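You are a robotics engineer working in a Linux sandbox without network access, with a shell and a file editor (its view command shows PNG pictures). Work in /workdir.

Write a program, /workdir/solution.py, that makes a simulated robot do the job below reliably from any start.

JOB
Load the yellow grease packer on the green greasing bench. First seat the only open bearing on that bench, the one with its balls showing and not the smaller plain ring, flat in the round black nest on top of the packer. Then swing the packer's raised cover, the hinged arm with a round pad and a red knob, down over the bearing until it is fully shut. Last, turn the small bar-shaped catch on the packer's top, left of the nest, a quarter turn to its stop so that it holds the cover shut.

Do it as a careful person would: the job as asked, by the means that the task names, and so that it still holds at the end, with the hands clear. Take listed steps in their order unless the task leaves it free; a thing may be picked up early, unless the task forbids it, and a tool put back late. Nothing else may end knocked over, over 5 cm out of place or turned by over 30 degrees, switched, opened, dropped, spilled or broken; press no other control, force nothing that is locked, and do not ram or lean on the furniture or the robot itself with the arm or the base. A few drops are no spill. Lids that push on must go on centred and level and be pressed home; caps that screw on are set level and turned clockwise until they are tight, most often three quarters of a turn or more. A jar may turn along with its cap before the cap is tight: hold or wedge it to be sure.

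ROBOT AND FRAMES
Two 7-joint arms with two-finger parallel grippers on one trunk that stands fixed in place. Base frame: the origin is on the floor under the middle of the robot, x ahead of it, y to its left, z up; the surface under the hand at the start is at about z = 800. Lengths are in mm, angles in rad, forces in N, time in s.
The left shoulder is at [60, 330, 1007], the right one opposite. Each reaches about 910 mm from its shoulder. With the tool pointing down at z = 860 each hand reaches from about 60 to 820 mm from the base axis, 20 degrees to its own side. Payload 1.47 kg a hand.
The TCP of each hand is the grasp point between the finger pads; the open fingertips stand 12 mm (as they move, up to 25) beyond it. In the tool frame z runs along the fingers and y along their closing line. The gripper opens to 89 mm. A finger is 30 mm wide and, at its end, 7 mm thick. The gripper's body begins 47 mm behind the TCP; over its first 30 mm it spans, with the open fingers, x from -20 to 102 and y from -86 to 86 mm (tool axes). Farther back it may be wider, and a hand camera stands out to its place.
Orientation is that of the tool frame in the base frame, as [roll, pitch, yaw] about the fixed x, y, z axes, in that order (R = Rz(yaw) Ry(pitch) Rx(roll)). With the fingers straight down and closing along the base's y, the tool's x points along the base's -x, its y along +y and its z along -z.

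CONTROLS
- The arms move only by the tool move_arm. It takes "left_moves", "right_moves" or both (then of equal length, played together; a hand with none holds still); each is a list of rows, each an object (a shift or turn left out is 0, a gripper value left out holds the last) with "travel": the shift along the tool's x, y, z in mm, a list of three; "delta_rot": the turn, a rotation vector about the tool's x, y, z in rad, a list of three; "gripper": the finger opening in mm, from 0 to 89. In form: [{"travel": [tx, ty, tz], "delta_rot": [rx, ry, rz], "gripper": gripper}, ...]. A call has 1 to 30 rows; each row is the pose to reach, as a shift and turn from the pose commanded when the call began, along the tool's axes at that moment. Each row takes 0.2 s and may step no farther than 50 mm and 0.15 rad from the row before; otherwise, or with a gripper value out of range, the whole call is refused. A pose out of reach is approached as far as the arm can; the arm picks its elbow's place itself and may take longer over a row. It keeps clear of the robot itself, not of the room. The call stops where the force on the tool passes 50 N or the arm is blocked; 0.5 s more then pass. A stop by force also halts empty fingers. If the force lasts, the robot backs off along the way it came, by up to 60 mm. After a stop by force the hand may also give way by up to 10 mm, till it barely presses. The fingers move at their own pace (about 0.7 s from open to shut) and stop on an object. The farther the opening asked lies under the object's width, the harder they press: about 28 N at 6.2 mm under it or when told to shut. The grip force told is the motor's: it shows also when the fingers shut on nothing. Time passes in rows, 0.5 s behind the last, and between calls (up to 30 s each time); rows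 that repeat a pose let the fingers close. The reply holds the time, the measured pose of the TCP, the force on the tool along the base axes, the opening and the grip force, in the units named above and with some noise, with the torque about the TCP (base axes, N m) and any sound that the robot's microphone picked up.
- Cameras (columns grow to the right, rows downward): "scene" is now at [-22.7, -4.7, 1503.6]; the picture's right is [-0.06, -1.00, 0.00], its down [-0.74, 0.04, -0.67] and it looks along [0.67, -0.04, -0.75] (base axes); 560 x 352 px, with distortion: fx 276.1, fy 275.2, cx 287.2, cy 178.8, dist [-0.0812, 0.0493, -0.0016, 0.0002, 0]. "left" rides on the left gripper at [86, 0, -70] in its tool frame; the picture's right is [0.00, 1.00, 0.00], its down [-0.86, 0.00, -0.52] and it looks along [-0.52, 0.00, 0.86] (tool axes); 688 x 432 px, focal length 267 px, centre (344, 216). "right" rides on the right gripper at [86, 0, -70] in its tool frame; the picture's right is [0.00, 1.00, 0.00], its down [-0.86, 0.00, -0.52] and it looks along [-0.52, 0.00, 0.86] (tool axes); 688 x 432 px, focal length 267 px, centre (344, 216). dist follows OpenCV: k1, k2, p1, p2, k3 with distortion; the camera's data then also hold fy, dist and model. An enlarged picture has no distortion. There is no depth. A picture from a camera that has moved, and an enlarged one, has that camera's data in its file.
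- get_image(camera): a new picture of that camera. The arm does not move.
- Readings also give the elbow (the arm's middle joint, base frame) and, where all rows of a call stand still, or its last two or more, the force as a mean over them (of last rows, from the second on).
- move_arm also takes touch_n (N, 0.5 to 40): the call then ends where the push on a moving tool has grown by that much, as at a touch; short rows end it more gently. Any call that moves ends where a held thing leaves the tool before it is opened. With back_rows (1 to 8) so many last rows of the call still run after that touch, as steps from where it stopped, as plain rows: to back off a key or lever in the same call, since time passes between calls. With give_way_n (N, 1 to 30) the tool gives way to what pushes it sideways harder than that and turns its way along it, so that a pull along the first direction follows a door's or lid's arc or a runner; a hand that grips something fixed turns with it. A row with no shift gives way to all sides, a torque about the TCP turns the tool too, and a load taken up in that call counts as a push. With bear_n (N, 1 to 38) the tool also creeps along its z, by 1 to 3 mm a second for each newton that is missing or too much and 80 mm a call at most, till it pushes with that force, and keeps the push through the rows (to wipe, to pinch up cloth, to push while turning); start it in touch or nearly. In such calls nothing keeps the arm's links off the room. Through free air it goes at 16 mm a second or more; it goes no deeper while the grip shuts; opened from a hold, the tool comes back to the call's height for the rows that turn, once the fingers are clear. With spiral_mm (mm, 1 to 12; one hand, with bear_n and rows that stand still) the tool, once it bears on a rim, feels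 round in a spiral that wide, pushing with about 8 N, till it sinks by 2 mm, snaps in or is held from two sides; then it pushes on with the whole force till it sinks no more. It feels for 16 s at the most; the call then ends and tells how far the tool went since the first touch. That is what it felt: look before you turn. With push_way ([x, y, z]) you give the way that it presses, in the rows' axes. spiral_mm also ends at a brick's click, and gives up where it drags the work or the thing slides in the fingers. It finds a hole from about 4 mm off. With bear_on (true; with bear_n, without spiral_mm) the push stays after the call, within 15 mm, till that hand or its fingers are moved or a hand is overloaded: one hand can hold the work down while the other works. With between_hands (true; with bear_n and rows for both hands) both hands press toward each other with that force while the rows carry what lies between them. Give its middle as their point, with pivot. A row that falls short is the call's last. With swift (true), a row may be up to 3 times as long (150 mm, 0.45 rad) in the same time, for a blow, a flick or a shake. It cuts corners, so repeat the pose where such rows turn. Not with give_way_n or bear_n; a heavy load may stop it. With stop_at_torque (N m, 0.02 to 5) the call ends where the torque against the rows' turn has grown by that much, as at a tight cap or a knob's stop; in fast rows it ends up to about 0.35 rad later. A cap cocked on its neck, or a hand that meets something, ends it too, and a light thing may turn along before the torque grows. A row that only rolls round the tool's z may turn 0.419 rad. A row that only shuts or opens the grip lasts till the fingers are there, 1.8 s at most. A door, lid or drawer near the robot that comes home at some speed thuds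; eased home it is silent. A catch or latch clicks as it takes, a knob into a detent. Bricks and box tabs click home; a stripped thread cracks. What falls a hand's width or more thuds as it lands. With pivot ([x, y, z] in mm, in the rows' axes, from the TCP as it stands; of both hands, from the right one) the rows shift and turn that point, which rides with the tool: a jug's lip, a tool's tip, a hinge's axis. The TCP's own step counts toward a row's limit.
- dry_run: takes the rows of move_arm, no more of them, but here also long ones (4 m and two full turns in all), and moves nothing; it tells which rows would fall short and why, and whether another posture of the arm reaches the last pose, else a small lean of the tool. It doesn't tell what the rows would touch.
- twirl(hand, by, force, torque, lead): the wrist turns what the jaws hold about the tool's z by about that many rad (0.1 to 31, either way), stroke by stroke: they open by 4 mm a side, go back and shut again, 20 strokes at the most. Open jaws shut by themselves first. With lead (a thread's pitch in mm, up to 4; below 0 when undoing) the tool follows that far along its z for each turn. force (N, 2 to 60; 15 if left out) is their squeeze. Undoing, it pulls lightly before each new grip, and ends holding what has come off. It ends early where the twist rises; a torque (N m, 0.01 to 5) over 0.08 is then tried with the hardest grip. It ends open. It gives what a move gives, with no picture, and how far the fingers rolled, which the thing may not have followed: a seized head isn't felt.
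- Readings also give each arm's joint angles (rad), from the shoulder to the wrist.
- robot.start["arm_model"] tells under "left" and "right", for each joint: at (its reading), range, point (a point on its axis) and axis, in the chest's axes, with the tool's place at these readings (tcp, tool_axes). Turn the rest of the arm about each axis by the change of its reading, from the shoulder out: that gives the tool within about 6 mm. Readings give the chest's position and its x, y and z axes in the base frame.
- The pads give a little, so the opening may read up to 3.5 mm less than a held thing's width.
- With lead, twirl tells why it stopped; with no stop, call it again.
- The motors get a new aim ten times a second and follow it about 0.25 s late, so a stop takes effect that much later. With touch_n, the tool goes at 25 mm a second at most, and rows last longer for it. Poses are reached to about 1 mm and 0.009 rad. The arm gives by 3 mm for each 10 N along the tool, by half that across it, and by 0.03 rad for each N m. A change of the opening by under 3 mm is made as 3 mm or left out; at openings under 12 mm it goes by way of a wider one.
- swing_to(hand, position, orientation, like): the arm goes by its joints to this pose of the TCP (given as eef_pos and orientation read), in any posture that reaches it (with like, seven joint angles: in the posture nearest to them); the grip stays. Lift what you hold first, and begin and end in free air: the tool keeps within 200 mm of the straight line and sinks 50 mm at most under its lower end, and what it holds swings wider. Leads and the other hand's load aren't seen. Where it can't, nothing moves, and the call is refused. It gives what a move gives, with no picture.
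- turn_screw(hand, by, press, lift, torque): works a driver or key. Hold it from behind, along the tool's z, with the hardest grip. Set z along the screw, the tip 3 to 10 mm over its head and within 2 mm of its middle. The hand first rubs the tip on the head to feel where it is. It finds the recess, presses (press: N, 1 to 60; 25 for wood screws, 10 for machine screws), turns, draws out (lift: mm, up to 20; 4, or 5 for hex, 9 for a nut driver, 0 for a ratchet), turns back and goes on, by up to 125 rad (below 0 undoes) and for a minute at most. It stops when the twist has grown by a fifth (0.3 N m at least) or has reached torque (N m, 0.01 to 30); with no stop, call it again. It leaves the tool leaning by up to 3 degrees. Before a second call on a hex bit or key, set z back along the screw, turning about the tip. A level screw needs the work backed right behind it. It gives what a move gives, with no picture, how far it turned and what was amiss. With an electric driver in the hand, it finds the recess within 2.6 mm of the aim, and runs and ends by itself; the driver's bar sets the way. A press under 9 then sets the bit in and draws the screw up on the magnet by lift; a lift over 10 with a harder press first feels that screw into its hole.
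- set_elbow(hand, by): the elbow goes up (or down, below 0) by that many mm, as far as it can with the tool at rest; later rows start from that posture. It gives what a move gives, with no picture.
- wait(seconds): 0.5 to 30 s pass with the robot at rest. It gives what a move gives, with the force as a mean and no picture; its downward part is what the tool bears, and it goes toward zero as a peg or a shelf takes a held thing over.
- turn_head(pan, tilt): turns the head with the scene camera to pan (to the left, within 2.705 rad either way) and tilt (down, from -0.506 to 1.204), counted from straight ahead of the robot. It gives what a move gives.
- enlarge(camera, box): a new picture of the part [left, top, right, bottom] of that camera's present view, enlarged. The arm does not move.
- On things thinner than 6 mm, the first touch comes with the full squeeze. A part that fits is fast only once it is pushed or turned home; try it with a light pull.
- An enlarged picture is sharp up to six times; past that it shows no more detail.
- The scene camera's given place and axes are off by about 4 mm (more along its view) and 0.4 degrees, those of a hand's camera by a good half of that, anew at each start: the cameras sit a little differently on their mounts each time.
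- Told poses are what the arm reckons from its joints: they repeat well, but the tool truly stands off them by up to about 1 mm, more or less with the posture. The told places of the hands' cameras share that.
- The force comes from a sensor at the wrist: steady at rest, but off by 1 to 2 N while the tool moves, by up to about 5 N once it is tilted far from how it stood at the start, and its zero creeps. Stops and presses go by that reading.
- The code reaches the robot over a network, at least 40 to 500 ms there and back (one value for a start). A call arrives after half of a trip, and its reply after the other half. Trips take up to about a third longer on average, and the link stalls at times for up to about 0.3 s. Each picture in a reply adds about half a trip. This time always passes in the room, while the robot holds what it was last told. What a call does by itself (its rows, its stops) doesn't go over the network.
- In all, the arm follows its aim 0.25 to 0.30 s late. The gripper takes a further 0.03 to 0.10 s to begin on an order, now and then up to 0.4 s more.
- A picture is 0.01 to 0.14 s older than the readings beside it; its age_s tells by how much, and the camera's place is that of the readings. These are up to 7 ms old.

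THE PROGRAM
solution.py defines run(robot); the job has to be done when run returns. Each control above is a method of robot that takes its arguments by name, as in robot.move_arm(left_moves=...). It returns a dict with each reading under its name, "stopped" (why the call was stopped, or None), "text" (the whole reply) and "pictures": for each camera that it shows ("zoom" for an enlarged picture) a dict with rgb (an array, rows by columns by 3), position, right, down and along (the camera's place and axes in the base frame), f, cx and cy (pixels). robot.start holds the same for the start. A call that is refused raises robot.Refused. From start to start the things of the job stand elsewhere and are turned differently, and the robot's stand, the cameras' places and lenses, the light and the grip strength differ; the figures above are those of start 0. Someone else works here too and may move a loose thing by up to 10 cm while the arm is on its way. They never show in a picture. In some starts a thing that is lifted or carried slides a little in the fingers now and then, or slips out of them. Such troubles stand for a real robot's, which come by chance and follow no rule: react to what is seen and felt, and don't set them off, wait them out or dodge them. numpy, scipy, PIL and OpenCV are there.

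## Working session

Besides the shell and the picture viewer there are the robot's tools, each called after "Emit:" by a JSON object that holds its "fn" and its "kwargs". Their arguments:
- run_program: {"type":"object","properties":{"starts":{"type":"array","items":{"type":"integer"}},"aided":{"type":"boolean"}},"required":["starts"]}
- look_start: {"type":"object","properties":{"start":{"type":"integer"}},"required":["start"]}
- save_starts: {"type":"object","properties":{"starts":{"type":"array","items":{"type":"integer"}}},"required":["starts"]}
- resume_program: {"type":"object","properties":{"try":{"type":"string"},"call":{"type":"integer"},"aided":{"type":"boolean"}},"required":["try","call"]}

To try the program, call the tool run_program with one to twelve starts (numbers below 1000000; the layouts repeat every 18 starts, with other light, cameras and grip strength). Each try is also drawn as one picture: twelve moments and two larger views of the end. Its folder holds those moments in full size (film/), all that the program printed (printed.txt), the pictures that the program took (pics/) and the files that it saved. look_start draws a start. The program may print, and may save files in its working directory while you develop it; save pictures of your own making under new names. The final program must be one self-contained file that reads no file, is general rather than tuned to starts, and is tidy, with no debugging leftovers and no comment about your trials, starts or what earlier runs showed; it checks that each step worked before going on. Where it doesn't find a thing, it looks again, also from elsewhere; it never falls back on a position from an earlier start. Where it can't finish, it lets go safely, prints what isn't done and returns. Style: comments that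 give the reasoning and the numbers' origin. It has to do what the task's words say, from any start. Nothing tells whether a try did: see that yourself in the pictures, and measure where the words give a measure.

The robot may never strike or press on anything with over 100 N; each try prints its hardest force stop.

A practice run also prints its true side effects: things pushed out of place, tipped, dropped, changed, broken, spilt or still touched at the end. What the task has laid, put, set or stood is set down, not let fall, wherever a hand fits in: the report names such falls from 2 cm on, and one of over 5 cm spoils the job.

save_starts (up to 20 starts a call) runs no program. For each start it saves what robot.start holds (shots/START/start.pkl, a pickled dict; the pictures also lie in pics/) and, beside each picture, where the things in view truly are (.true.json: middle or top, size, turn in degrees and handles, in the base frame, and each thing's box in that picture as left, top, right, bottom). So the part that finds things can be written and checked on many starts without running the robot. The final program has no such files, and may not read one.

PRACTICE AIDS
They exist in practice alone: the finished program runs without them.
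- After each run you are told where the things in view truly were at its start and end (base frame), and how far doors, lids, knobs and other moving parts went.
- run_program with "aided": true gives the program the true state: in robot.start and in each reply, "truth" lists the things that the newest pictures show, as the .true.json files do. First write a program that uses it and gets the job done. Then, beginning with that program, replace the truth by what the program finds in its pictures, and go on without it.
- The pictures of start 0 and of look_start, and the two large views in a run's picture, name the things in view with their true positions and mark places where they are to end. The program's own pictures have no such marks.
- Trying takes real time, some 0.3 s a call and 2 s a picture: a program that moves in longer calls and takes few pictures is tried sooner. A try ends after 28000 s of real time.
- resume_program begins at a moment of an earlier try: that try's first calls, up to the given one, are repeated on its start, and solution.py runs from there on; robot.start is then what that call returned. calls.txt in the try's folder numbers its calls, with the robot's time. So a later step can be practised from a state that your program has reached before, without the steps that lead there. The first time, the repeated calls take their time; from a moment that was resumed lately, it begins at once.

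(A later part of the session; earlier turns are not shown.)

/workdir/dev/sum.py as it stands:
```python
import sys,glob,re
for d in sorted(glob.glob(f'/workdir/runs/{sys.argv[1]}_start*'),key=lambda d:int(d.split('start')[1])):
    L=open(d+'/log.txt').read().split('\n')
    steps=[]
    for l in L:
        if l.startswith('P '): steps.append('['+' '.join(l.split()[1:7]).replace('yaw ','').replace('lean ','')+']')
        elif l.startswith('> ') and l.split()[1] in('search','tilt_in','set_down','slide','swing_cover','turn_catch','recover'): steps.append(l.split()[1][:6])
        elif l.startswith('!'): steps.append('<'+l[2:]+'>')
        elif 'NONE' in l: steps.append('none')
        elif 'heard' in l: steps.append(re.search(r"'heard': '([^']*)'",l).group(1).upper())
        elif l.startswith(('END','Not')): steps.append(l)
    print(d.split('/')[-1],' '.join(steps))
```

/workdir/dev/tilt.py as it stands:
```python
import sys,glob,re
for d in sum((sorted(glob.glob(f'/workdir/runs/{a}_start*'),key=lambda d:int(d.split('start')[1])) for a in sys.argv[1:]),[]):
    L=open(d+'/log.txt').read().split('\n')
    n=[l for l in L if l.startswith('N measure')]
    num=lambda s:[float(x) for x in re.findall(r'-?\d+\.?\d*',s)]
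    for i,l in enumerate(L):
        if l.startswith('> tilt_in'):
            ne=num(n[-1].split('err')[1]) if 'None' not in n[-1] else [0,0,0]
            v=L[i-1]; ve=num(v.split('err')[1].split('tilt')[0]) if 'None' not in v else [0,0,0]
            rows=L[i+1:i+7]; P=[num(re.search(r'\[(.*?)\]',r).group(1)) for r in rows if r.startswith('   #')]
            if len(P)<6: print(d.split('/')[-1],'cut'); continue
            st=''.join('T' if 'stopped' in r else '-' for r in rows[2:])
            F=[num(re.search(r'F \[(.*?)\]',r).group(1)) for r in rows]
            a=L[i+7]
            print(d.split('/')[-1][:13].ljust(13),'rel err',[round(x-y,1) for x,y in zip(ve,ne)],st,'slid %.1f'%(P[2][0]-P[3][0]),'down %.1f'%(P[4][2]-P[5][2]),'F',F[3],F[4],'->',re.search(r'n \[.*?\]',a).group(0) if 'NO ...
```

Emit:
{"fn": "run_program", "kwargs": {"starts": [54,55,56,57,58,59,60,61,62,63,64,65]}}

```text
start 54: the program ran to its end; ended at 108 s after 57 calls; force stops 0; side effects: none; picture: runs/026_start54/film.png
truly, at the start (base frame, mm): open bearing middle [270.0, -2.0, 808.0], turned 67.0 degrees; grease packer nest top [615.0, -25.0, 868.0], turned -90.0 degrees; grease packer clamp middle [741.0, -25.0, 1009.0], turned to 95.0 degrees (shut 0.0, open 95.0); grease packer catch middle [571.0, 28.0, 922.0], turned to 90.0 degrees (shut 0.0, open 90.0); shrink freezer power switch middle [510.0, 240.0, 1000.0], turned to 90.0 degrees (shut 0.0, open 90.0); shrink freezer door middle [528.0, 460.0, 990.0], turned to 0.0 degrees (shut 0.0, open 115.0); grease pump lever middle [640.0, -200.0, 1024.0], turned to -0.0 degrees (shut 0.0, open 50.0)
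truly, at the end (base frame, mm): open bearing middle [615.0, -25.0, 876.0], turned 59.0 degrees; grease packer nest top [615.0, -25.0, 868.0], turned -90.0 degrees; grease packer clamp middle [617.0, -25.0, 902.0], turned to 0.2 degrees (shut 0.0, open 95.0); grease packer catch middle [580.0, 19.0, 922.0], turned to -0.0 degrees (shut 0.0, open 90.0); shrink freezer door middle [528.0, 460.0, 990.0], turned to 0.0 degrees (shut 0.0, open 115.0); shrink freezer power switch middle [510.0, 240.0, 1000.0], turned to 90.0 degrees (shut 0.0, open 90.0); grease rag middle [360.0, -298.0, 801.0], its own corners [[270.0, -232.0, 801.0], [271.0, -233.0, 803.0], [466.0, -272.0, 802.0], [466.0, -269.0, 801.0]], 53% lying open; steel ball middle [670.0, -400.0, 1028.0], turned 90.0 degrees; steel ball middle [670.0, -400.0, 1014.0], turned 90.0 degrees; steel ball middle [670.0, -400.0, 1000.0], turned 90.0 degrees; steel ball middle [670.0, -400.0, 986.0], turned 90.0 degrees; ball dispenser plunger middle [629.0, -400.0, 918.0], slid to -0.0 (shut 0.0, open 23.0)
truly, parts that move: grease packer clamp turns from 0 (shut) to 95 (open) degrees: 95 at the start, 0.2 to 95 on the way, 0.2 at the end; grease packer catch turns from 0 (shut) to 90 (open) degrees: 90 at the start, -0 to 90 on the way, -0 at the end; shrink freezer power switch turns from 0 (shut) to 90 (open) degrees: 90 at the start, 90 to 90 on the way, 90 at the end; shrink freezer door turns from 0 (shut) to 115 (open) degrees: 0 at the start, 0 to 0 on the way, 0 at the end; grease pump lever turns from 0 (shut) to 50 (open) degrees: -0 at the start, -0 to -0 on the way, -0 at the end; ball dispenser plunger slides from 0 (shut) to 23 (open) mm: -0 at the start, -0 to -0 on the way, -0 at the end; inner ring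 turns from 0 (shut) to 360 (open) degrees: -0 at the start, -0 to -0 on the way, -0 at the end; inner ring turns from 0 (shut) to 360 (open) degrees: -1.3 at the start, -1.3 to -1.3 on the way, -1.3 at the end
END t 107.9

start 55: the program ran to its end; ended at 111 s after 58 calls; force stops 0; side effects: none; picture: runs/026_start55/film.png
truly, at the start (base frame, mm): open bearing middle [282.0, -45.0, 808.0], turned -159.0 degrees; grease packer nest top [615.0, -25.0, 868.0], turned -90.0 degrees; grease packer clamp middle [741.0, -25.0, 1009.0], turned to 95.0 degrees (shut 0.0, open 95.0); grease packer catch middle [571.0, 28.0, 922.0], turned to 90.0 degrees (shut 0.0, open 90.0); grease pump lever middle [640.0, -200.0, 1024.0], turned to -0.0 degrees (shut 0.0, open 50.0); shrink freezer power switch middle [510.0, 240.0, 1000.0], turned to 90.0 degrees (shut 0.0, open 90.0); inner ring middle [282.0, -45.0, 808.0], turned to -0.0 degrees (shut 0.0, open 360.0); steel ball middle [670.0, -400.0, 1028.0], turned 90.0 degrees; grease rag middle [360.0, -298.0, 801.0], its own corners [[270.0, -232.0, 801.0], [271.0, -233.0, 803.0], [466.0, -272.0, 802.0], [466.0, -269.0, 801.0]], 53% lying open; steel ball middle [670.0, -400.0, 1014.0], turned 90.0 degrees
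truly, at the end (base frame, mm): open bearing middle [614.0, -25.0, 876.0], turned -162.0 degrees; grease packer nest top [615.0, -25.0, 868.0], turned -90.0 degrees; grease packer clamp middle [617.0, -25.0, 902.0], turned to 0.2 degrees (shut 0.0, open 95.0); grease packer catch middle [580.0, 19.0, 922.0], turned to 0.0 degrees (shut 0.0, open 90.0); shrink freezer door middle [528.0, 460.0, 990.0], turned to 0.0 degrees (shut 0.0, open 115.0); shrink freezer power switch middle [510.0, 240.0, 1000.0], turned to 90.0 degrees (shut 0.0, open 90.0); grease rag middle [360.0, -298.0, 801.0], its own corners [[270.0, -232.0, 801.0], [271.0, -233.0, 803.0], [466.0, -272.0, 802.0], [466.0, -269.0, 801.0]], 53% lying open; steel ball middle [670.0, -400.0, 1028.0], turned 90.0 degrees; steel ball middle [670.0, -400.0, 1014.0], turned 90.0 degrees; steel ball middle [670.0, -400.0, 1000.0], turned 90.0 degrees; steel ball middle [670.0, -400.0, 986.0], turned 90.0 degrees; ball dispenser plunger middle [629.0, -400.0, 918.0], slid to -0.0 (shut 0.0, open 23.0); inner ring middle [370.0, 197.0, 808.0], turned 78.0 degrees
truly, parts that move: grease packer clamp turns from 0 (shut) to 95 (open) degrees: 95 at the start, 0.2 to 95 on the way, 0.2 at the end; grease packer catch turns from 0 (shut) to 90 (open) degrees: 90 at the start, -0 to 90 on the way, 0 at the end; grease pump lever turns from 0 (shut) to 50 (open) degrees: -0 at the start, -0 to -0 on the way, -0 at the end; shrink freezer power switch turns from 0 (shut) to 90 (open) degrees: 90 at the start, 90 to 90 on the way, 90 at the end; inner ring turns from 0 (shut) to 360 (open) degrees: -0 at the start, -0 to -0 on the way, 0 at the end; shrink freezer door turns from 0 (shut) to 115 (open) degrees: 0 at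 the start, 0 to 0 on the way, 0 at the end; inner ring turns from 0 (shut) to 360 (open) degrees: -0 at the start, -0 to -0 on the way, 0 at the end; ball dispenser plunger slides from 0 (shut) to 23 (open) mm: -0 at the start, -0 to -0 on the way, -0 at the end
END t 110.9

start 56: the program ran to its end; ended at 108 s after 58 calls; force stops 0; side effects: none; picture: runs/026_start56/film.png
truly, at the start (base frame, mm): open bearing middle [496.0, -32.0, 808.0], turned 176.0 degrees; grease packer nest top [615.0, -25.0, 868.0], turned -90.0 degrees; grease packer clamp middle [741.0, -25.0, 1009.0], turned to 95.0 degrees (shut 0.0, open 95.0); grease packer catch middle [571.0, 28.0, 922.0], turned to 90.0 degrees (shut 0.0, open 90.0); shrink freezer power switch middle [510.0, 240.0, 1000.0], turned to 90.0 degrees (shut 0.0, open 90.0); grease pump lever middle [640.0, -200.0, 1024.0], turned to -0.0 degrees (shut 0.0, open 50.0)
truly, at the end (base frame, mm): open bearing middle [614.0, -25.0, 876.0], turned 136.0 degrees; grease packer nest top [615.0, -25.0, 868.0], turned -90.0 degrees; grease packer clamp middle [617.0, -25.0, 902.0], turned to 0.2 degrees (shut 0.0, open 95.0); grease packer catch middle [580.0, 19.0, 922.0], turned to 0.0 degrees (shut 0.0, open 90.0); shrink freezer door middle [528.0, 460.0, 990.0], turned to 0.0 degrees (shut 0.0, open 115.0); shrink freezer power switch middle [510.0, 240.0, 1000.0], turned to 90.0 degrees (shut 0.0, open 90.0); grease rag middle [360.0, -298.0, 801.0], its own corners [[270.0, -232.0, 801.0], [271.0, -233.0, 803.0], [466.0, -272.0, 802.0], [466.0, -269.0, 801.0]], 53% lying open; steel ball middle [670.0, -400.0, 1028.0], turned 90.0 degrees; steel ball middle [670.0, -400.0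, 1014.0], turned 90.0 degrees; steel ball middle [670.0, -400.0, 1000.0], turned 90.0 degrees; steel ball middle [670.0, -400.0, 986.0], turned 90.0 degrees; ball dispenser plunger middle [629.0, -400.0, 918.0], slid to -0.0 (shut 0.0, open 23.0)
truly, parts that move: grease packer clamp turns from 0 (shut) to 95 (open) degrees: 95 at the start, 0.2 to 95 on the way, 0.2 at the end; grease packer catch turns from 0 (shut) to 90 (open) degrees: 90 at the start, -0 to 90 on the way, 0 at the end; shrink freezer power switch turns from 0 (shut) to 90 (open) degrees: 90 at the start, 90 to 90 on the way, 90 at the end; grease pump lever turns from 0 (shut) to 50 (open) degrees: -0 at the start, -0 to -0 on the way, -0 at the end; shrink freezer door turns from 0 (shut) to 115 (open) degrees: 0 at the start, 0 to 0 on the way, 0 at the end; ball dispenser plunger slides from 0 (shut) to 23 (open) mm: -0 at the start, -0 to -0 on the way, -0 at the end; inner ring turns from 0 (shut) to 360 (open) degrees: 0 at the start, 0 to 0 on the way, -0 at the end; inner ring turns from 0 (shut) to 360 (open) degrees: -0 at the start, -0 to -0 on the way, -0 at the end
END t 108.4

start 57: the program ran to its end; ended at 123 s after 58 calls; force stops 0; side effects: none; picture: runs/026_start57/film.png
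truly, at the start (base frame, mm): open bearing middle [301.0, -9.0, 808.0], turned 29.0 degrees; grease packer nest top [615.0, -75.0, 868.0], turned -90.0 degrees; grease packer clamp middle [741.0, -75.0, 1009.0], turned to 95.0 degrees (shut 0.0, open 95.0); grease packer catch middle [571.0, -22.0, 922.0], turned to 90.0 degrees (shut 0.0, open 90.0); grease pump lever middle [640.0, -250.0, 1024.0], turned to -0.0 degrees (shut 0.0, open 50.0); shrink freezer power switch middle [510.0, 190.0, 1000.0], turned to 90.0 degrees (shut 0.0, open 90.0); grease rag middle [360.0, -348.0, 801.0], its own corners [[270.0, -282.0, 801.0], [271.0, -283.0, 803.0], [466.0, -322.0, 802.0], [466.0, -319.0, 801.0]], 53% lying open; inner ring middle [301.0, -9.0, 808.0], turned to 0.0 degrees (shut 0.0, open 360.0)
truly, at the end (base frame, mm): open bearing middle [615.0, -75.0, 876.0], turned 24.0 degrees; grease packer nest top [615.0, -75.0, 868.0], turned -90.0 degrees; grease packer clamp middle [617.0, -75.0, 902.0], turned to 0.2 degrees (shut 0.0, open 95.0); grease packer catch middle [580.0, -31.0, 922.0], turned to 0.0 degrees (shut 0.0, open 90.0); shrink freezer door middle [527.0, 410.0, 990.0], turned to 0.0 degrees (shut 0.0, open 115.0); shrink freezer power switch middle [510.0, 190.0, 1000.0], turned to 90.0 degrees (shut 0.0, open 90.0); grease rag middle [360.0, -348.0, 801.0], its own corners [[270.0, -282.0, 801.0], [271.0, -283.0, 803.0], [466.0, -322.0, 802.0], [466.0, -319.0, 801.0]], 53% lying open; steel ball middle [670.0, -450.0, 1028.0], turned 90.0 degrees; steel ball middle [670.0, -450.0, 1014.0], turned 90.0 degrees; grease pump lever middle [640.0, -250.0, 1024.0], turned to -0.0 degrees (shut 0.0, open 50.0); steel ball middle [670.0,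 -450.0, 1000.0], turned 90.0 degrees; steel ball middle [670.0, -450.0, 986.0], turned 90.0 degrees; ball dispenser plunger middle [629.0, -450.0, 918.0], slid to -0.0 (shut 0.0, open 23.0); inner ring middle [370.0, 193.0, 808.0], turned 78.0 degrees
truly, parts that move: grease packer clamp turns from 0 (shut) to 95 (open) degrees: 95 at the start, 0.2 to 95 on the way, 0.2 at the end; grease packer catch turns from 0 (shut) to 90 (open) degrees: 90 at the start, -0 to 90 on the way, 0 at the end; grease pump lever turns from 0 (shut) to 50 (open) degrees: -0 at the start, -0 to -0 on the way, -0 at the end; shrink freezer power switch turns from 0 (shut) to 90 (open) degrees: 90 at the start, 90 to 90 on the way, 90 at the end; inner ring turns from 0 (shut) to 360 (open) degrees: 0 at the start, -0.1 to 0 on the way, -0.1 at the end; shrink freezer door turns from 0 (shut) to 115 (open) degrees: 0 at the start, 0 to 0 on the way, 0 at the end; inner ring turns from 0 (shut) to 360 (open) degrees: 0 at the start, 0 to 0 on the way, 0 at the end; ball dispenser plunger slides from 0 (shut) to 23 (open) mm: -0 at the start, -0 to -0 on the way, -0 at the end
END t 122.7

start 58: the program ran to its end; ended at 107 s after 58 calls; force stops 0; side effects: none; picture: runs/026_start58/film.png
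truly, at the start (base frame, mm): open bearing middle [375.0, -160.0, 808.0], turned 163.0 degrees; grease packer nest top [665.0, -25.0, 868.0], turned -90.0 degrees; grease packer clamp middle [791.0, -25.0, 1009.0], turned to 95.0 degrees (shut 0.0, open 95.0); grease packer catch middle [621.0, 28.0, 922.0], turned to 90.0 degrees (shut 0.0, open 90.0); grease pump lever middle [690.0, -200.0, 1024.0], turned to -0.0 degrees (shut 0.0, open 50.0); shrink freezer power switch middle [560.0, 240.0, 1000.0], turned to 90.0 degrees (shut 0.0, open 90.0); inner ring middle [375.0, -160.0, 808.0], turned to 0.0 degrees (shut 0.0, open 360.0)
truly, at the end (base frame, mm): open bearing middle [664.0, -25.0, 876.0], turned 160.0 degrees; grease packer nest top [665.0, -25.0, 868.0], turned -90.0 degrees; grease packer clamp middle [667.0, -25.0, 902.0], turned to 0.2 degrees (shut 0.0, open 95.0); grease packer catch middle [630.0, 19.0, 922.0], turned to -0.0 degrees (shut 0.0, open 90.0); shrink freezer door middle [577.0, 460.0, 990.0], turned to 0.0 degrees (shut 0.0, open 115.0); shrink freezer power switch middle [560.0, 240.0, 1000.0], turned to 90.0 degrees (shut 0.0, open 90.0); grease rag middle [410.0, -298.0, 801.0], its own corners [[320.0, -232.0, 801.0], [321.0, -233.0, 803.0], [516.0, -272.0, 802.0], [516.0, -269.0, 801.0]], 53% lying open
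truly, parts that move: grease packer clamp turns from 0 (shut) to 95 (open) degrees: 95 at the start, 0.2 to 95 on the way, 0.2 at the end; grease packer catch turns from 0 (shut) to 90 (open) degrees: 90 at the start, -0 to 90 on the way, -0 at the end; grease pump lever turns from 0 (shut) to 50 (open) degrees: -0 at the start, -0 to -0 on the way, -0 at the end; shrink freezer power switch turns from 0 (shut) to 90 (open) degrees: 90 at the start, 90 to 90 on the way, 90 at the end; inner ring turns from 0 (shut) to 360 (open) degrees: 0 at the start, 0 to 0 on the way, 0 at the end; shrink freezer door turns from 0 (shut) to 115 (open) degrees: 0 at the start, 0 to 0 on the way, 0 at the end; inner ring turns from 0 (shut) to 360 (open) degrees: 0 at the start, 0 to 0 on the way, -0 at the end; ball dispenser plunger slides from 0 (shut) to 23 (open) mm: -0 at the start, -0 to -0 on the way, -0 at the end
END t 107.2

start 59: the program ran to its end; ended at 114 s after 71 calls; force stops 0; side effects: none; picture: runs/026_start59/film.png
truly, at the start (base frame, mm): open bearing middle [451.0, 377.0, 808.0], turned 178.0 degrees; grease packer nest top [615.0, -25.0, 868.0], turned -90.0 degrees; grease packer clamp middle [741.0, -25.0, 1009.0], turned to 95.0 degrees (shut 0.0, open 95.0); grease packer catch middle [571.0, 28.0, 922.0], turned to 90.0 degrees (shut 0.0, open 90.0); shrink freezer power switch middle [510.0, 240.0, 1000.0], turned to 90.0 degrees (shut 0.0, open 90.0); shrink freezer door middle [527.0, 460.0, 990.0], turned to 0.0 degrees (shut 0.0, open 115.0); grease pump lever middle [640.0, -200.0, 1024.0], turned to -0.0 degrees (shut 0.0, open 50.0)
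truly, at the end (base frame, mm): open bearing middle [614.0, -25.0, 876.0], turned 169.0 degrees; grease packer nest top [615.0, -25.0, 868.0], turned -90.0 degrees; grease packer clamp middle [617.0, -25.0, 902.0], turned to 0.2 degrees (shut 0.0, open 95.0); grease packer catch middle [580.0, 19.0, 922.0], turned to -0.0 degrees (shut 0.0, open 90.0); shrink freezer door middle [527.0, 460.0, 990.0], turned to 0.0 degrees (shut 0.0, open 115.0); shrink freezer power switch middle [510.0, 240.0, 1000.0], turned to 90.0 degrees (shut 0.0, open 90.0); inner ring middle [370.0, 312.0, 808.0], turned 78.0 degrees; grease rag middle [360.0, -298.0, 801.0], its own corners [[270.0, -232.0, 801.0], [271.0, -233.0, 803.0], [466.0, -272.0, 802.0], [466.0, -269.0, 801.0]], 53% lying open; steel ball middle [670.0, -400.0, 1028.0], turned 90.0 degrees; steel ball middle [670.0, -400.0, 1014.0], turned 90.0 degrees; steel ball middle [670.0, -400.0, 1000.0], turned 90.0 degrees; steel ball middle [670.0, -400.0, 986.0], turned 90.0 degrees; ball dispenser plunger middle [629.0, -400.0, 918.0], slid to -0.0 (shut 0.0, open 23.0)
truly, parts that move: grease packer clamp turns from 0 (shut) to 95 (open) degrees: 95 at the start, 0.2 to 95 on the way, 0.2 at the end; grease packer catch turns from 0 (shut) to 90 (open) degrees: 90 at the start, 0 to 90 on the way, -0 at the end; shrink freezer power switch turns from 0 (shut) to 90 (open) degrees: 90 at the start, 90 to 90 on the way, 90 at the end; shrink freezer door turns from 0 (shut) to 115 (open) degrees: 0 at the start, 0 to 0 on the way, 0 at the end; grease pump lever turns from 0 (shut) to 50 (open) degrees: -0 at the start, -0 to -0 on the way, -0 at the end; inner ring turns from 0 (shut) to 360 (open) degrees: 0 at the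 start, 0 to 0 on the way, 0 at the end; ball dispenser plunger slides from 0 (shut) to 23 (open) mm: -0 at the start, -0 to -0 on the way, -0 at the end; ball dispenser reset button slides from 0 (shut) to 4 (open) mm: -0 at the start, -0 to -0 on the way, -0 at the end
END t 114.3

start 60: the program ran to its end; ended at 150 s after 87 calls; force stops 0; side effects: none; picture: runs/026_start60/film.png
truly, at the start (base frame, mm): open bearing middle [528.0, 228.0, 808.0], turned 16.0 degrees; grease packer nest top [665.0, -25.0, 868.0], turned -90.0 degrees; grease packer clamp middle [791.0, -25.0, 1009.0], turned to 95.0 degrees (shut 0.0, open 95.0); grease packer catch middle [621.0, 28.0, 922.0], turned to 90.0 degrees (shut 0.0, open 90.0); grease pump lever middle [690.0, -200.0, 1024.0], turned to -0.0 degrees (shut 0.0, open 50.0); shrink freezer power switch middle [560.0, 240.0, 1000.0], turned to 90.0 degrees (shut 0.0, open 90.0)
truly, at the end (base frame, mm): open bearing middle [664.0, -25.0, 876.0], turned -156.0 degrees; grease packer nest top [665.0, -25.0, 868.0], turned -90.0 degrees; grease packer clamp middle [667.0, -25.0, 902.0], turned to 0.2 degrees (shut 0.0, open 95.0); grease packer catch middle [630.0, 19.0, 922.0], turned to 0.0 degrees (shut 0.0, open 90.0); shrink freezer door middle [578.0, 460.0, 990.0], turned to 0.0 degrees (shut 0.0, open 115.0); shrink freezer power switch middle [560.0, 240.0, 1000.0], turned to 90.0 degrees (shut 0.0, open 90.0); grease rag middle [410.0, -298.0, 801.0], its own corners [[320.0, -232.0, 801.0], [321.0, -233.0, 803.0], [516.0, -272.0, 802.0], [516.0, -269.0, 801.0]], 53% lying open; inner ring middle [420.0, 277.0, 808.0], turned 78.0 degrees
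truly, parts that move: grease packer clamp turns from 0 (shut) to 95 (open) degrees: 95 at the start, 0.2 to 95 on the way, 0.2 at the end; grease packer catch turns from 0 (shut) to 90 (open) degrees: 90 at the start, -0 to 90 on the way, 0 at the end; grease pump lever turns from 0 (shut) to 50 (open) degrees: -0 at the start, -0 to -0 on the way, -0 at the end; shrink freezer power switch turns from 0 (shut) to 90 (open) degrees: 90 at the start, 90 to 90 on the way, 90 at the end; shrink freezer door turns from 0 (shut) to 115 (open) degrees: 0 at the start, 0 to 0 on the way, 0 at the end; inner ring turns from 0 (shut) to 360 (open) degrees: 0 at the start, -0.1 to 0.1 on the way, -0.1 at the end; ball dispenser plunger slides from 0 (shut) to 23 (open) mm: -0 at the start, -0 to -0 on the way, -0 at the end; inner ring turns from 0 (shut) to 360 (open) degrees: 0 at the start, 0 to 0 on the way, 0 at the end
! seat: the bearing slipped out of the fingers
! advance: the bearing slipped out of the fingers
END t 149.6

start 61: the program ran to its end; ended at 42 s after 30 calls; force stops 0; side effects: none; picture: runs/026_start61/film.png
truly, at the start (base frame, mm): open bearing middle [660.0, 143.0, 808.0], turned 155.0 degrees; grease packer nest top [615.0, -25.0, 868.0], turned -90.0 degrees; grease packer clamp middle [741.0, -25.0, 1009.0], turned to 95.0 degrees (shut 0.0, open 95.0); grease packer catch middle [571.0, 28.0, 922.0], turned to 90.0 degrees (shut 0.0, open 90.0); shrink freezer power switch middle [510.0, 240.0, 1000.0], turned to 90.0 degrees (shut 0.0, open 90.0); grease pump lever middle [640.0, -200.0, 1024.0], turned to -0.0 degrees (shut 0.0, open 50.0)
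truly, at the end (base frame, mm): open bearing middle [660.0, 143.0, 808.0], turned 155.0 degrees; grease packer nest top [615.0, -25.0, 868.0], turned -90.0 degrees; grease packer clamp middle [741.0, -25.0, 1009.0], turned to 95.0 degrees (shut 0.0, open 95.0); grease packer catch middle [571.0, 28.0, 922.0], turned to 90.0 degrees (shut 0.0, open 90.0); shrink freezer door middle [528.0, 460.0, 990.0], turned to 0.0 degrees (shut 0.0, open 115.0); shrink freezer power switch middle [510.0, 240.0, 1000.0], turned to 90.0 degrees (shut 0.0, open 90.0); grease rag middle [360.0, -298.0, 801.0], its own corners [[270.0, -232.0, 801.0], [271.0, -233.0, 803.0], [466.0, -272.0, 802.0], [466.0, -269.0, 801.0]], 53% lying open; steel ball middle [670.0, -400.0, 1028.0], turned 90.0 degrees; steel ball middle [670.0, -400.0, 1014.0], turned 90.0 degrees; steel ball middle [670.0, -400.0, 1000.0], turned 90.0 degrees; steel ball middle [670.0, -400.0, 986.0], turned 90.0 degrees; ball dispenser plunger middle [629.0, -400.0, 918.0], slid to -0.0 (shut 0.0, open 23.0)
truly, parts that move: grease packer clamp turns from 0 (shut) to 95 (open) degrees: 95 at the start, 95 to 95 on the way, 95 at the end; grease packer catch turns from 0 (shut) to 90 (open) degrees: 90 at the start, 90 to 90 on the way, 90 at the end; shrink freezer power switch turns from 0 (shut) to 90 (open) degrees: 90 at the start, 90 to 90 on the way, 90 at the end; grease pump lever turns from 0 (shut) to 50 (open) degrees: -0 at the start, -0 to -0 on the way, -0 at the end; shrink freezer door turns from 0 (shut) to 115 (open) degrees: 0 at the start, 0 to 0 on the way, 0 at the end; ball dispenser plunger slides from 0 (shut) to 23 (open) mm: -0 at the start, -0 to -0 on the way, -0 at the end; inner ring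 turns from 0 (shut) to 360 (open) degrees: 0 at the start, 0 to 0 on the way, 0 at the end; ball dispenser reset button slides from 0 (shut) to 4 (open) mm: -0 at the start, -0 to -0 on the way, -0 at the end
! plan: no hand can get at the bearing
! advance: no hand can get at the bearing
! plan: no hand can get at the bearing
! advance: no hand can get at the bearing
! plan: no hand can get at the bearing
! advance: no hand can get at the bearing
! plan: no hand can get at the bearing
! advance: no hand can get at the bearing
! plan: no hand can get at the bearing
! advance: no hand can get at the bearing
! plan: no hand can get at the bearing
! advance: no hand can get at the bearing
Not done: seating the bearing, shutting the cover, turning the catch (no hand can get at the bearing).
END t 40.5

start 62: the program ran to its end; ended at 107 s after 58 calls; force stops 0; side effects: none; picture: runs/026_start62/film.png
truly, at the start (base frame, mm): open bearing middle [378.0, -21.0, 808.0], turned -80.0 degrees; grease packer nest top [615.0, -25.0, 868.0], turned -90.0 degrees; grease packer clamp middle [741.0, -25.0, 1009.0], turned to 95.0 degrees (shut 0.0, open 95.0); grease packer catch middle [571.0, 28.0, 922.0], turned to 90.0 degrees (shut 0.0, open 90.0); shrink freezer power switch middle [510.0, 240.0, 1000.0], turned to 90.0 degrees (shut 0.0, open 90.0)
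truly, at the end (base frame, mm): open bearing middle [615.0, -25.0, 876.0], turned -85.0 degrees; grease packer nest top [615.0, -25.0, 868.0], turned -90.0 degrees; grease packer clamp middle [617.0, -25.0, 902.0], turned to 0.2 degrees (shut 0.0, open 95.0); grease packer catch middle [580.0, 19.0, 922.0], turned to 0.1 degrees (shut 0.0, open 90.0); shrink freezer door middle [528.0, 460.0, 990.0], turned to 0.0 degrees (shut 0.0, open 115.0); shrink freezer power switch middle [510.0, 240.0, 1000.0], turned to 90.0 degrees (shut 0.0, open 90.0); grease rag middle [360.0, -298.0, 801.0], its own corners [[270.0, -232.0, 801.0], [271.0, -233.0, 803.0], [466.0, -272.0, 802.0], [466.0, -269.0, 801.0]], 53% lying open; inner ring middle [370.0, 242.0, 808.0], turned 78.0 degrees; steel ball middle [670.0, -400.0, 1028.0], turned 90.0 degrees; steel ball middle [670.0, -400.0, 1014.0], turned 90.0 degrees; steel ball middle [670.0, -400.0, 1000.0], turned 90.0 degrees; steel ball middle [670.0, -400.0, 986.0], turned 90.0 degrees; ball dispenser plunger middle [629.0, -400.0, 918.0], slid to -0.0 (shut 0.0, open 23.0)
truly, parts that move: grease packer clamp turns from 0 (shut) to 95 (open) degrees: 95 at the start, 0.2 to 95 on the way, 0.2 at the end; grease packer catch turns from 0 (shut) to 90 (open) degrees: 90 at the start, -0 to 90 on the way, 0.1 at the end; shrink freezer power switch turns from 0 (shut) to 90 (open) degrees: 90 at the start, 90 to 90 on the way, 90 at the end; shrink freezer door turns from 0 (shut) to 115 (open) degrees: 0 at the start, 0 to 0 on the way, 0 at the end; ball dispenser plunger slides from 0 (shut) to 23 (open) mm: -0 at the start, -0 to -0 on the way, -0 at the end; grease pump lever turns from 0 (shut) to 50 (open) degrees: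 -0 at the start, -0 to -0 on the way, -0 at the end; inner ring turns from 0 (shut) to 360 (open) degrees: 0 at the start, 0 to 0 on the way, 0 at the end; inner ring turns from 0 (shut) to 360 (open) degrees: 0 at the start, 0 to 0 on the way, -0 at the end
END t 107.2

start 63: the program ran to its end; ended at 111 s after 58 calls; force stops 0; side effects: none; picture: runs/026_start63/film.png
truly, at the start (base frame, mm): open bearing middle [363.0, -79.0, 808.0], turned 10.0 degrees; grease packer nest top [615.0, 25.0, 868.0], turned -90.0 degrees; grease packer clamp middle [741.0, 25.0, 1009.0], turned to 95.0 degrees (shut 0.0, open 95.0); grease packer catch middle [571.0, 78.0, 922.0], turned to 90.0 degrees (shut 0.0, open 90.0); shrink freezer power switch middle [510.0, 290.0, 1000.0], turned to 90.0 degrees (shut 0.0, open 90.0); grease pump lever middle [640.0, -150.0, 1024.0], turned to -0.0 degrees (shut 0.0, open 50.0); shrink freezer door middle [527.0, 510.0, 990.0], turned to 0.0 degrees (shut 0.0, open 115.0); inner ring middle [370.0, 1.0, 808.0], turned 78.0 degrees
truly, at the end (base frame, mm): open bearing middle [614.0, 26.0, 876.0], turned 5.0 degrees; grease packer nest top [615.0, 25.0, 868.0], turned -90.0 degrees; grease packer clamp middle [617.0, 25.0, 902.0], turned to 0.2 degrees (shut 0.0, open 95.0); grease packer catch middle [580.0, 69.0, 922.0], turned to 0.0 degrees (shut 0.0, open 90.0); shrink freezer power switch middle [510.0, 290.0, 1000.0], turned to 90.0 degrees (shut 0.0, open 90.0); shrink freezer door middle [527.0, 510.0, 990.0], turned to 0.0 degrees (shut 0.0, open 115.0); grease rag middle [360.0, -248.0, 801.0], its own corners [[270.0, -182.0, 801.0], [271.0, -183.0, 803.0], [466.0, -222.0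, 802.0], [466.0, -219.0, 801.0]], 53% lying open; steel ball middle [670.0, -350.0, 1028.0], turned 90.0 degrees; steel ball middle [670.0, -350.0, 1014.0], turned 90.0 degrees; steel ball middle [670.0, -350.0, 1000.0], turned 90.0 degrees; steel ball middle [670.0, -350.0, 986.0], turned 90.0 degrees; ball dispenser plunger middle [629.0, -350.0, 918.0], slid to -0.0 (shut 0.0, open 23.0)
truly, parts that move: grease packer clamp turns from 0 (shut) to 95 (open) degrees: 95 at the start, 0.2 to 95 on the way, 0.2 at the end; grease packer catch turns from 0 (shut) to 90 (open) degrees: 90 at the start, -0 to 90 on the way, 0 at the end; shrink freezer power switch turns from 0 (shut) to 90 (open) degrees: 90 at the start, 90 to 90 on the way, 90 at the end; grease pump lever turns from 0 (shut) to 50 (open) degrees: -0 at the start, -0 to -0 on the way, -0 at the end; shrink freezer door turns from 0 (shut) to 115 (open) degrees: 0 at the start, 0 to 0 on the way, 0 at the end; inner ring turns from 0 (shut) to 360 (open) degrees: 0 at the start, 0 to 0 on the way, 0 at the end; ball dispenser plunger slides from 0 (shut) to 23 (open) mm: -0 at the start, -0 to -0 on the way, -0 at the end; inner ring turns from 0 (shut) to 360 (open) degrees: -0 at the start, -0 to -0 on the way, -0 at the end
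END t 110.7

start 64: the program ran to its end; ended at 114 s after 58 calls; force stops 0; side effects: none; picture: runs/026_start64/film.png
truly, at the start (base frame, mm): open bearing middle [247.0, -178.0, 808.0], turned 153.0 degrees; grease packer nest top [565.0, -25.0, 868.0], turned -90.0 degrees; grease packer clamp middle [691.0, -25.0, 1009.0], turned to 95.0 degrees (shut 0.0, open 95.0); grease packer catch middle [521.0, 28.0, 922.0], turned to 90.0 degrees (shut 0.0, open 90.0); shrink freezer power switch middle [460.0, 240.0, 1000.0], turned to 90.0 degrees (shut 0.0, open 90.0); grease pump lever middle [590.0, -200.0, 1024.0], turned to -0.0 degrees (shut 0.0, open 50.0); steel ball middle [620.0, -400.0, 1028.0], turned 90.0 degrees; steel ball middle [620.0, -400.0, 1014.0], turned 90.0 degrees; steel ball middle [620.0, -400.0, 1000.0], turned 90.0 degrees
truly, at the end (base frame, mm): open bearing middle [564.0, -24.0, 876.0], turned 149.0 degrees; grease packer nest top [565.0, -25.0, 868.0], turned -90.0 degrees; grease packer clamp middle [567.0, -25.0, 902.0], turned to 0.2 degrees (shut 0.0, open 95.0); grease packer catch middle [530.0, 19.0, 922.0], turned to -0.0 degrees (shut 0.0, open 90.0); shrink freezer door middle [477.0, 460.0, 990.0], turned to 0.0 degrees (shut 0.0, open 115.0); shrink freezer power switch middle [460.0, 240.0, 1000.0], turned to 90.0 degrees (shut 0.0, open 90.0); steel ball middle [620.0, -400.0, 1028.0], turned 90.0 degrees; steel ball middle [620.0, -400.0, 1014.0], turned 90.0 degrees; steel ball middle [620.0, -400.0, 1000.0], turned 90.0 degrees; grease rag middle [310.0, -298.0, 801.0], its own corners [[220.0, -232.0, 801.0], [221.0, -233.0, 803.0], [416.0, -272.0, 802.0], [416.0, -269.0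, 801.0]], 53% lying open; steel ball middle [620.0, -400.0, 986.0], turned 90.0 degrees; ball dispenser plunger middle [579.0, -400.0, 918.0], slid to -0.0 (shut 0.0, open 23.0); steel ball middle [620.0, -400.0, 972.0], turned 90.0 degrees; steel ball middle [620.0, -400.0, 959.0], turned 90.0 degrees; grease pump lever middle [590.0, -200.0, 1024.0], turned to -0.0 degrees (shut 0.0, open 50.0); steel ball middle [620.0, -400.0, 945.0], turned 90.0 degrees
truly, parts that move: grease packer clamp turns from 0 (shut) to 95 (open) degrees: 95 at the start, 0.2 to 95 on the way, 0.2 at the end; grease packer catch turns from 0 (shut) to 90 (open) degrees: 90 at the start, -0 to 90 on the way, -0 at the end; shrink freezer power switch turns from 0 (shut) to 90 (open) degrees: 90 at the start, 90 to 90 on the way, 90 at the end; grease pump lever turns from 0 (shut) to 50 (open) degrees: -0 at the start, -0 to -0 on the way, -0 at the end; shrink freezer door turns from 0 (shut) to 115 (open) degrees: 0 at the start, 0 to 0 on the way, 0 at the end; ball dispenser plunger slides from 0 (shut) to 23 (open) mm: -0 at the start, -0 to -0 on the way, -0 at the end; inner ring turns from 0 (shut) to 360 (open) degrees: 0 at the start, 0 to 0 on the way, 0 at the end; inner ring turns from 0 (shut) to 360 (open) degrees: -0 at the start, -0 to -0 on the way, -0 at the end
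END t 114.2

start 65: the program ran to its end; ended at 95 s after 57 calls; force stops 0; side effects: none; picture: runs/026_start65/film.png
truly, at the start (base frame, mm): open bearing middle [446.0, 18.0, 808.0], turned 82.0 degrees; grease packer nest top [615.0, 25.0, 868.0], turned -90.0 degrees; grease packer clamp middle [741.0, 25.0, 1009.0], turned to 95.0 degrees (shut 0.0, open 95.0); grease packer catch middle [571.0, 78.0, 922.0], turned to 90.0 degrees (shut 0.0, open 90.0); shrink freezer power switch middle [510.0, 290.0, 1000.0], turned to 90.0 degrees (shut 0.0, open 90.0); grease pump lever middle [640.0, -150.0, 1024.0], turned to -0.0 degrees (shut 0.0, open 50.0); inner ring middle [325.0, 190.0, 808.0], turned 78.0 degrees; steel ball middle [670.0, -350.0, 1028.0], turned 90.0 degrees; steel ball middle [670.0, -350.0, 1014.0], turned 90.0 degrees; steel ball middle [670.0, -350.0, 1000.0], turned 90.0 degrees; grease rag middle [360.0, -248.0, 801.0], its own corners [[270.0, -182.0, 801.0], [271.0, -183.0, 803.0], [466.0, -222.0, 802.0], [466.0, -219.0, 801.0]], 53% lying open; shrink freezer door middle [528.0, 510.0, 990.0], turned to 0.0 degrees (shut 0.0, open 115.0); steel ball middle [670.0, -350.0, 986.0], turned 90.0 degrees; steel ball middle [670.0, -350.0, 972.0], turned 90.0 degrees; inner ring middle [446.0, 18.0, 808.0], turned to 0.0 degrees (shut 0.0, open 360.0)
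truly, at the end (base frame, mm): open bearing middle [614.0, 25.0, 876.0], turned 78.0 degrees; grease packer nest top [615.0, 25.0, 868.0], turned -90.0 degrees; grease packer clamp middle [617.0, 25.0, 902.0], turned to 0.2 degrees (shut 0.0, open 95.0); grease packer catch middle [580.0, 69.0, 922.0], turned to -0.0 degrees (shut 0.0, open 90.0); shrink freezer power switch middle [510.0, 290.0, 1000.0], turned to 90.0 degrees (shut 0.0, open 90.0); shrink freezer door middle [528.0, 510.0, 990.0], turned to 0.0 degrees (shut 0.0, open 115.0); grease rag middle [360.0, -248.0, 801.0], its own corners [[270.0, -182.0, 801.0], [271.0, -183.0, 803.0], [466.0, -222.0, 802.0], [466.0, -219.0, 801.0]], 53% lying open; steel ball middle [670.0, -350.0, 1028.0], turned 90.0 degrees; steel ball middle [670.0, -350.0, 1014.0], turned 90.0 degrees; inner ring middle [325.0, 190.0, 808.0], turned 78.0 degrees; steel ball middle [670.0, -350.0, 1000.0], turned 90.0 degrees
truly, parts that move: grease packer clamp turns from 0 (shut) to 95 (open) degrees: 95 at the start, 0.2 to 95 on the way, 0.2 at the end; grease packer catch turns from 0 (shut) to 90 (open) degrees: 90 at the start, -0 to 90 on the way, -0 at the end; shrink freezer power switch turns from 0 (shut) to 90 (open) degrees: 90 at the start, 90 to 90 on the way, 90 at the end; grease pump lever turns from 0 (shut) to 50 (open) degrees: -0 at the start, -0 to -0 on the way, -0 at the end; shrink freezer door turns from 0 (shut) to 115 (open) degrees: 0 at the start, 0 to 0 on the way, 0 at the end; inner ring turns from 0 (shut) to 360 (open) degrees: 0 at the start, 0 to 0 on the way, 0 at the end; ball dispenser plunger slides from 0 (shut) to 23 (open) mm: -0 at the start, -0 to -0 on the way, -0 at the end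; ball dispenser reset button slides from 0 (shut) to 4 (open) mm: -0 at the start, -0 to -0 on the way, -0 at the end
END t 95.0
```

```bash
cd /workdir && python3 dev/sum.py 026 | cut -c1-260; python3 dev/tilt.py 026; cut -c1-220 runs/026_start61/log.txt | head -30;  sed -n '/> seat/,/> advance/p' runs/026_start60/log.txt | cut -c1-200 | head -24
```

```text
026_start54 search [seat left -0.15 0.00] tilt_i swing_ turn_c CLICK END t 107.9
026_start55 search [seat right -0.15 0.00] tilt_i swing_ turn_c CLICK END t 110.9
026_start56 search [seat right 0.45 0.00] tilt_i swing_ turn_c CLICK END t 108.4
026_start57 search [seat right -0.15 0.00] tilt_i swing_ turn_c CLICK END t 122.7
026_start58 search [seat right -0.15 0.00] tilt_i swing_ turn_c CLICK END t 107.2
026_start59 search [relay left 0.30 0.40] set_do [seat left -0.15 0.00] tilt_i swing_ turn_c CLICK END t 114.3
026_start60 search [relay right 0.15 0.60] set_do none [seat right -0.15 0.00] <seat: the bearing slipped out of the fingers> <advance: the bearing slipped out of the fingers> recove search [seat right 0.00 0.00] tilt_i swing_ turn_c CLICK END t 149.6
026_start61 search <plan: no hand can get at the bearing> <advance: no hand can get at the bearing> recove search <plan: no hand can get at the bearing> <advance: no hand can get at the bearing> recove search <plan: no hand can get at the bearing> <advance: no
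026_start62 search [seat right -0.15 0.00] tilt_i swing_ turn_c CLICK END t 107.2
026_start63 search [seat right -0.15 0.00] tilt_i swing_ turn_c CLICK END t 110.7
026_start64 search [seat right -0.15 0.00] tilt_i swing_ turn_c CLICK END t 114.2
026_start65 search [seat left -0.15 0.00] tilt_i swing_ turn_c CLICK END t 95.0
026_start54   rel err [0, 0, 0] -T-T slid 2.1 down 4.1 F [0.0, 0.0, -1.5] [1.8, -1.0, -1.4] -> n [-0.01, 0.008]  None
026_start55   rel err [0, 0, 0] -T-T slid 2.2 down 4.2 F [0.9, 0.0, -1.5] [1.0, -0.4, -1.6] -> n [-0.035, 0.006]  None
026_start56   rel err [0, 0, 0] -T-T slid 2.7 down 3.5 F [1.0, 0.1, -2.1] [0.9, -0.8, -1.6] -> n [-0.032, 0.024]  None
026_start57   rel err [0, 0, 0] -T-- slid 1.9 down 6.3 F [0.8, -0.1, -2.3] [1.1, -0.3, -1.6] -> n [-0.023, 0.002]  None
026_start58   rel err [0, 0, 0] -T-- slid 3.0 down 4.7 F [0.0, -0.2, -1.9] [1.5, 0.3, -2.1] -> n [-0.025, 0.008]  None
026_start59   rel err [0, 0, 0] -T-- slid 1.3 down 6.2 F [0.2, 0.0, -1.8] [0.8, -0.5, -1.6] -> n [-0.028, 0.005]  None
026_start60   rel err [0, 0, 0] -T-T slid 2.7 down 2.6 F [0.7, -0.4, -1.9] [2.4, -0.2, -2.6] -> n [-0.034, 0.007]  None
026_start62   rel err [0, 0, 0] -T-- slid 1.9 down 6.1 F [1.1, 0.0, -1.4] [2.4, -1.5, -1.2] -> n [-0.015, 0.007]  None
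026_start63   rel err [0, 0, 0] -T-- slid 3.4 down 6.7 F [0.2, 0.2, -2.0] [3.0, 0.8, -0.7] -> n [-0.02, 0.007]  None
026_start64   rel err [0, 0, 0] -T-T slid 2.3 down 4.5 F [0.9, -0.6, -1.1] [1.5, -0.1, -1.4] -> n [-0.01, 0.005]  None
026_start65   rel err [0, 0, 0] -T-T slid 2.5 down 4.9 F [1.2, -0.8, -1.6] [1.6, -0.4, -0.9] -> n [-0.016, 0.005]  None
> find_packer #None t0
   #1 t2.7 l n9 [ 269.1  420.5 1180.3] [0.0, -2.24] F [ 0.1 -0.2  0. ] w 88.8 j3,7 -0.384 -2.142   
   #2 t5.7 r n10 [ 269.7 -420.5 1180.1] [0.0, 2.24] F [-0.1 -0.2  0.1] w 88.8 j3,7 -0.349 -2.21   
N find_packer [606. -21. 876.] yaw -0.10 [] err None
> search #4 t7
V #7 bearing [665.8 150.  802.3] n [0.004, 0.001] [0.89] d993 err None tilt None
R ring {'scene': (-150, 165)}
> measure_nest #7 t9
   #8 t14.9 l n17 [557.4 -45.9 994.6] [-0.01, 2.92] F [-0.4 -0.3 -0.1] w 76.0 j3,7 -0.222 -2.777   
   #10 t17.4 l n5 [615.2 -25.3 934.5] [0.0, 2.92] F [0.4 0.1 0. ] w 76.0 j3,7 -0.241 -2.873   
N measure_nest [613.3 -25.3 878.7] yaw -0.25 [0.84, 0.99] err None
> advance #11 t17
! plan: no hand can get at the bearing
! advance: no hand can get at the bearing
> recover #11 t17
   #12 t19.6 l n3 [615.1 -25.6 934.6] [0.0, 2.92] F [0.4 0.1 0. ] w 76.0 j3,7 -0.241 -2.873   
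   #13 t20.8 l n2 [614.6 -25.  993.8] [0.0, 2.92] F [-0.4 -0.1 -0.3] w 76.0 j3,7 -0.225 -2.857   
> search #13 t21
   #14 t26.5 l n24 [ 271.6  422.6 1179.4] [-0.0, -2.24] F [-0.1 -0.1  0. ] w 76.0 j3,7 -0.414 -2.107   
   #15 t27.5 l n1 [ 270.8  419.2 1179.3] [0.0, -2.24] F [0.4 0.2 0.1] w 76.0 j3,7 -0.4 -2.098   
V #18 bearing [668.5 150.5 799.5] n [-0.006, 0.004] [0.91] d997 err None tilt None
R ring {'scene': (-158, 167)}
> advance #18 t29
! plan: no hand can get at the bearing
! advance: no hand can get at the bearing
> recover #18 t29
> search #18 t29
V #21 bearing [668.4 150.4 799.6] n [-0.004, 0.002] [0.91] d997 err None tilt None
R ring {'scene': (-158, 167)}
> advance #21 t32
> seat #32 t48
   #33 t49.7 r n5 [542.8 -57.5 858.9] [0.0, 2.93] F [-0.1  0.3 -1.5] w 58.9 j3,7 -0.773 -2.71   
   #34 t51.0 r n3 [543.  -59.4 923.4] [-0.0, 2.92] F [0.2 0.1 0.2] w 49.6 j3,7 -0.803 -2.644  stopped in row 3 (right hand): the held thing left the tool; the commanded pose is now the measured one 
! seat: the bearing slipped out of the fingers
! advance: the bearing slipped out of the fingers
> recover #34 t51
   #35 t52.5 r n3 [542.8 -59.3 923.2] [-0.0, 2.92] F [ 0.2 -0.1  0.1] w 67.5 j3,7 -0.803 -2.644   
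   #36 t53.7 r n2 [543.2 -59.8 983.6] [-0.0, 2.92] F [-0.2  0.3  0. ] w 67.5 j3,7 -0.806 -2.601   
> search #36 t54
   #37 t57.4 r n15 [ 270.1 -418.8 1181. ] [0.01, 2.24] F [0.1 0.2 0.2] w 67.5 j3,7 -0.464 -1.897   
V #40 bearing [559.6 -63.8 812.5] n [-0.126, -0.001] [0.63, 0.89] d905 err None tilt None
R ring {'scene': (-244, 303)}
> advance #40 t58
> seat #48 t72
   #49 t73.1 r n2 [542.2 -59.1 859.5] [-0.0, 2.93] F [ 0.2 -0.2 -1.8] w 59.2 j3,7 -0.838 -2.735   
   #50 t74.3 r n3 [541.4 -58.7 923.5] [0.0, 2.92] F [-0.5  0.1 -2.1] w 59.2 j3,7 -0.908 -2.672   
   #51 t76.6 r n8 [661.5 -23.3 926.8] [0.0, 2.92] F [-0.5 -0.1 -1. ] w 59.2 j3,7 -0.721 -2.677   
V #52 bearing [662.3 -23.  916.6] n [-0.124, 0.021] [0.87] d119 err None tilt None
> tilt_in #52 t77
   #53 t77.7 r n1 [663.3 -23.7 913.6] [0.03, 2.93] F [-0.3 -0.4 -1.5] w 59.2 j3,7 -0.73 -2.69   
   #54 t78.5 r n1 [661.8 -23.5 912.8] [0.04, 2.92] F [-0.4  0.  -1.6] w 59.2 j3,7 -0.733 -2.688   
   #55 t80.0 r n4 [663.2 -24.  906.6] [0.04, 2.92] F [ 0.   0.2 -2. ] w 59.2 j3,7 -0.73 -2.686 {'touch_n': 2.5}  
   #56 t82.9 r n13 [660.5 -23.6 907.7] [0.04, 2.93] F [ 0.7 -0.4 -1.9] w 59.2 j3,7 -0.726 -2.698 {'touch_n': 3} stopped in row 12 (right hand): the force on the tool changed by as much as was asked; t
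   #57 t85.2 r n8 [664.9 -24.9 902.2] [-0.12, 2.92] F [ 2.4 -0.2 -2.6] w 58.9 j3,7 -0.613 -2.634 {'touch_n': 8}  
```

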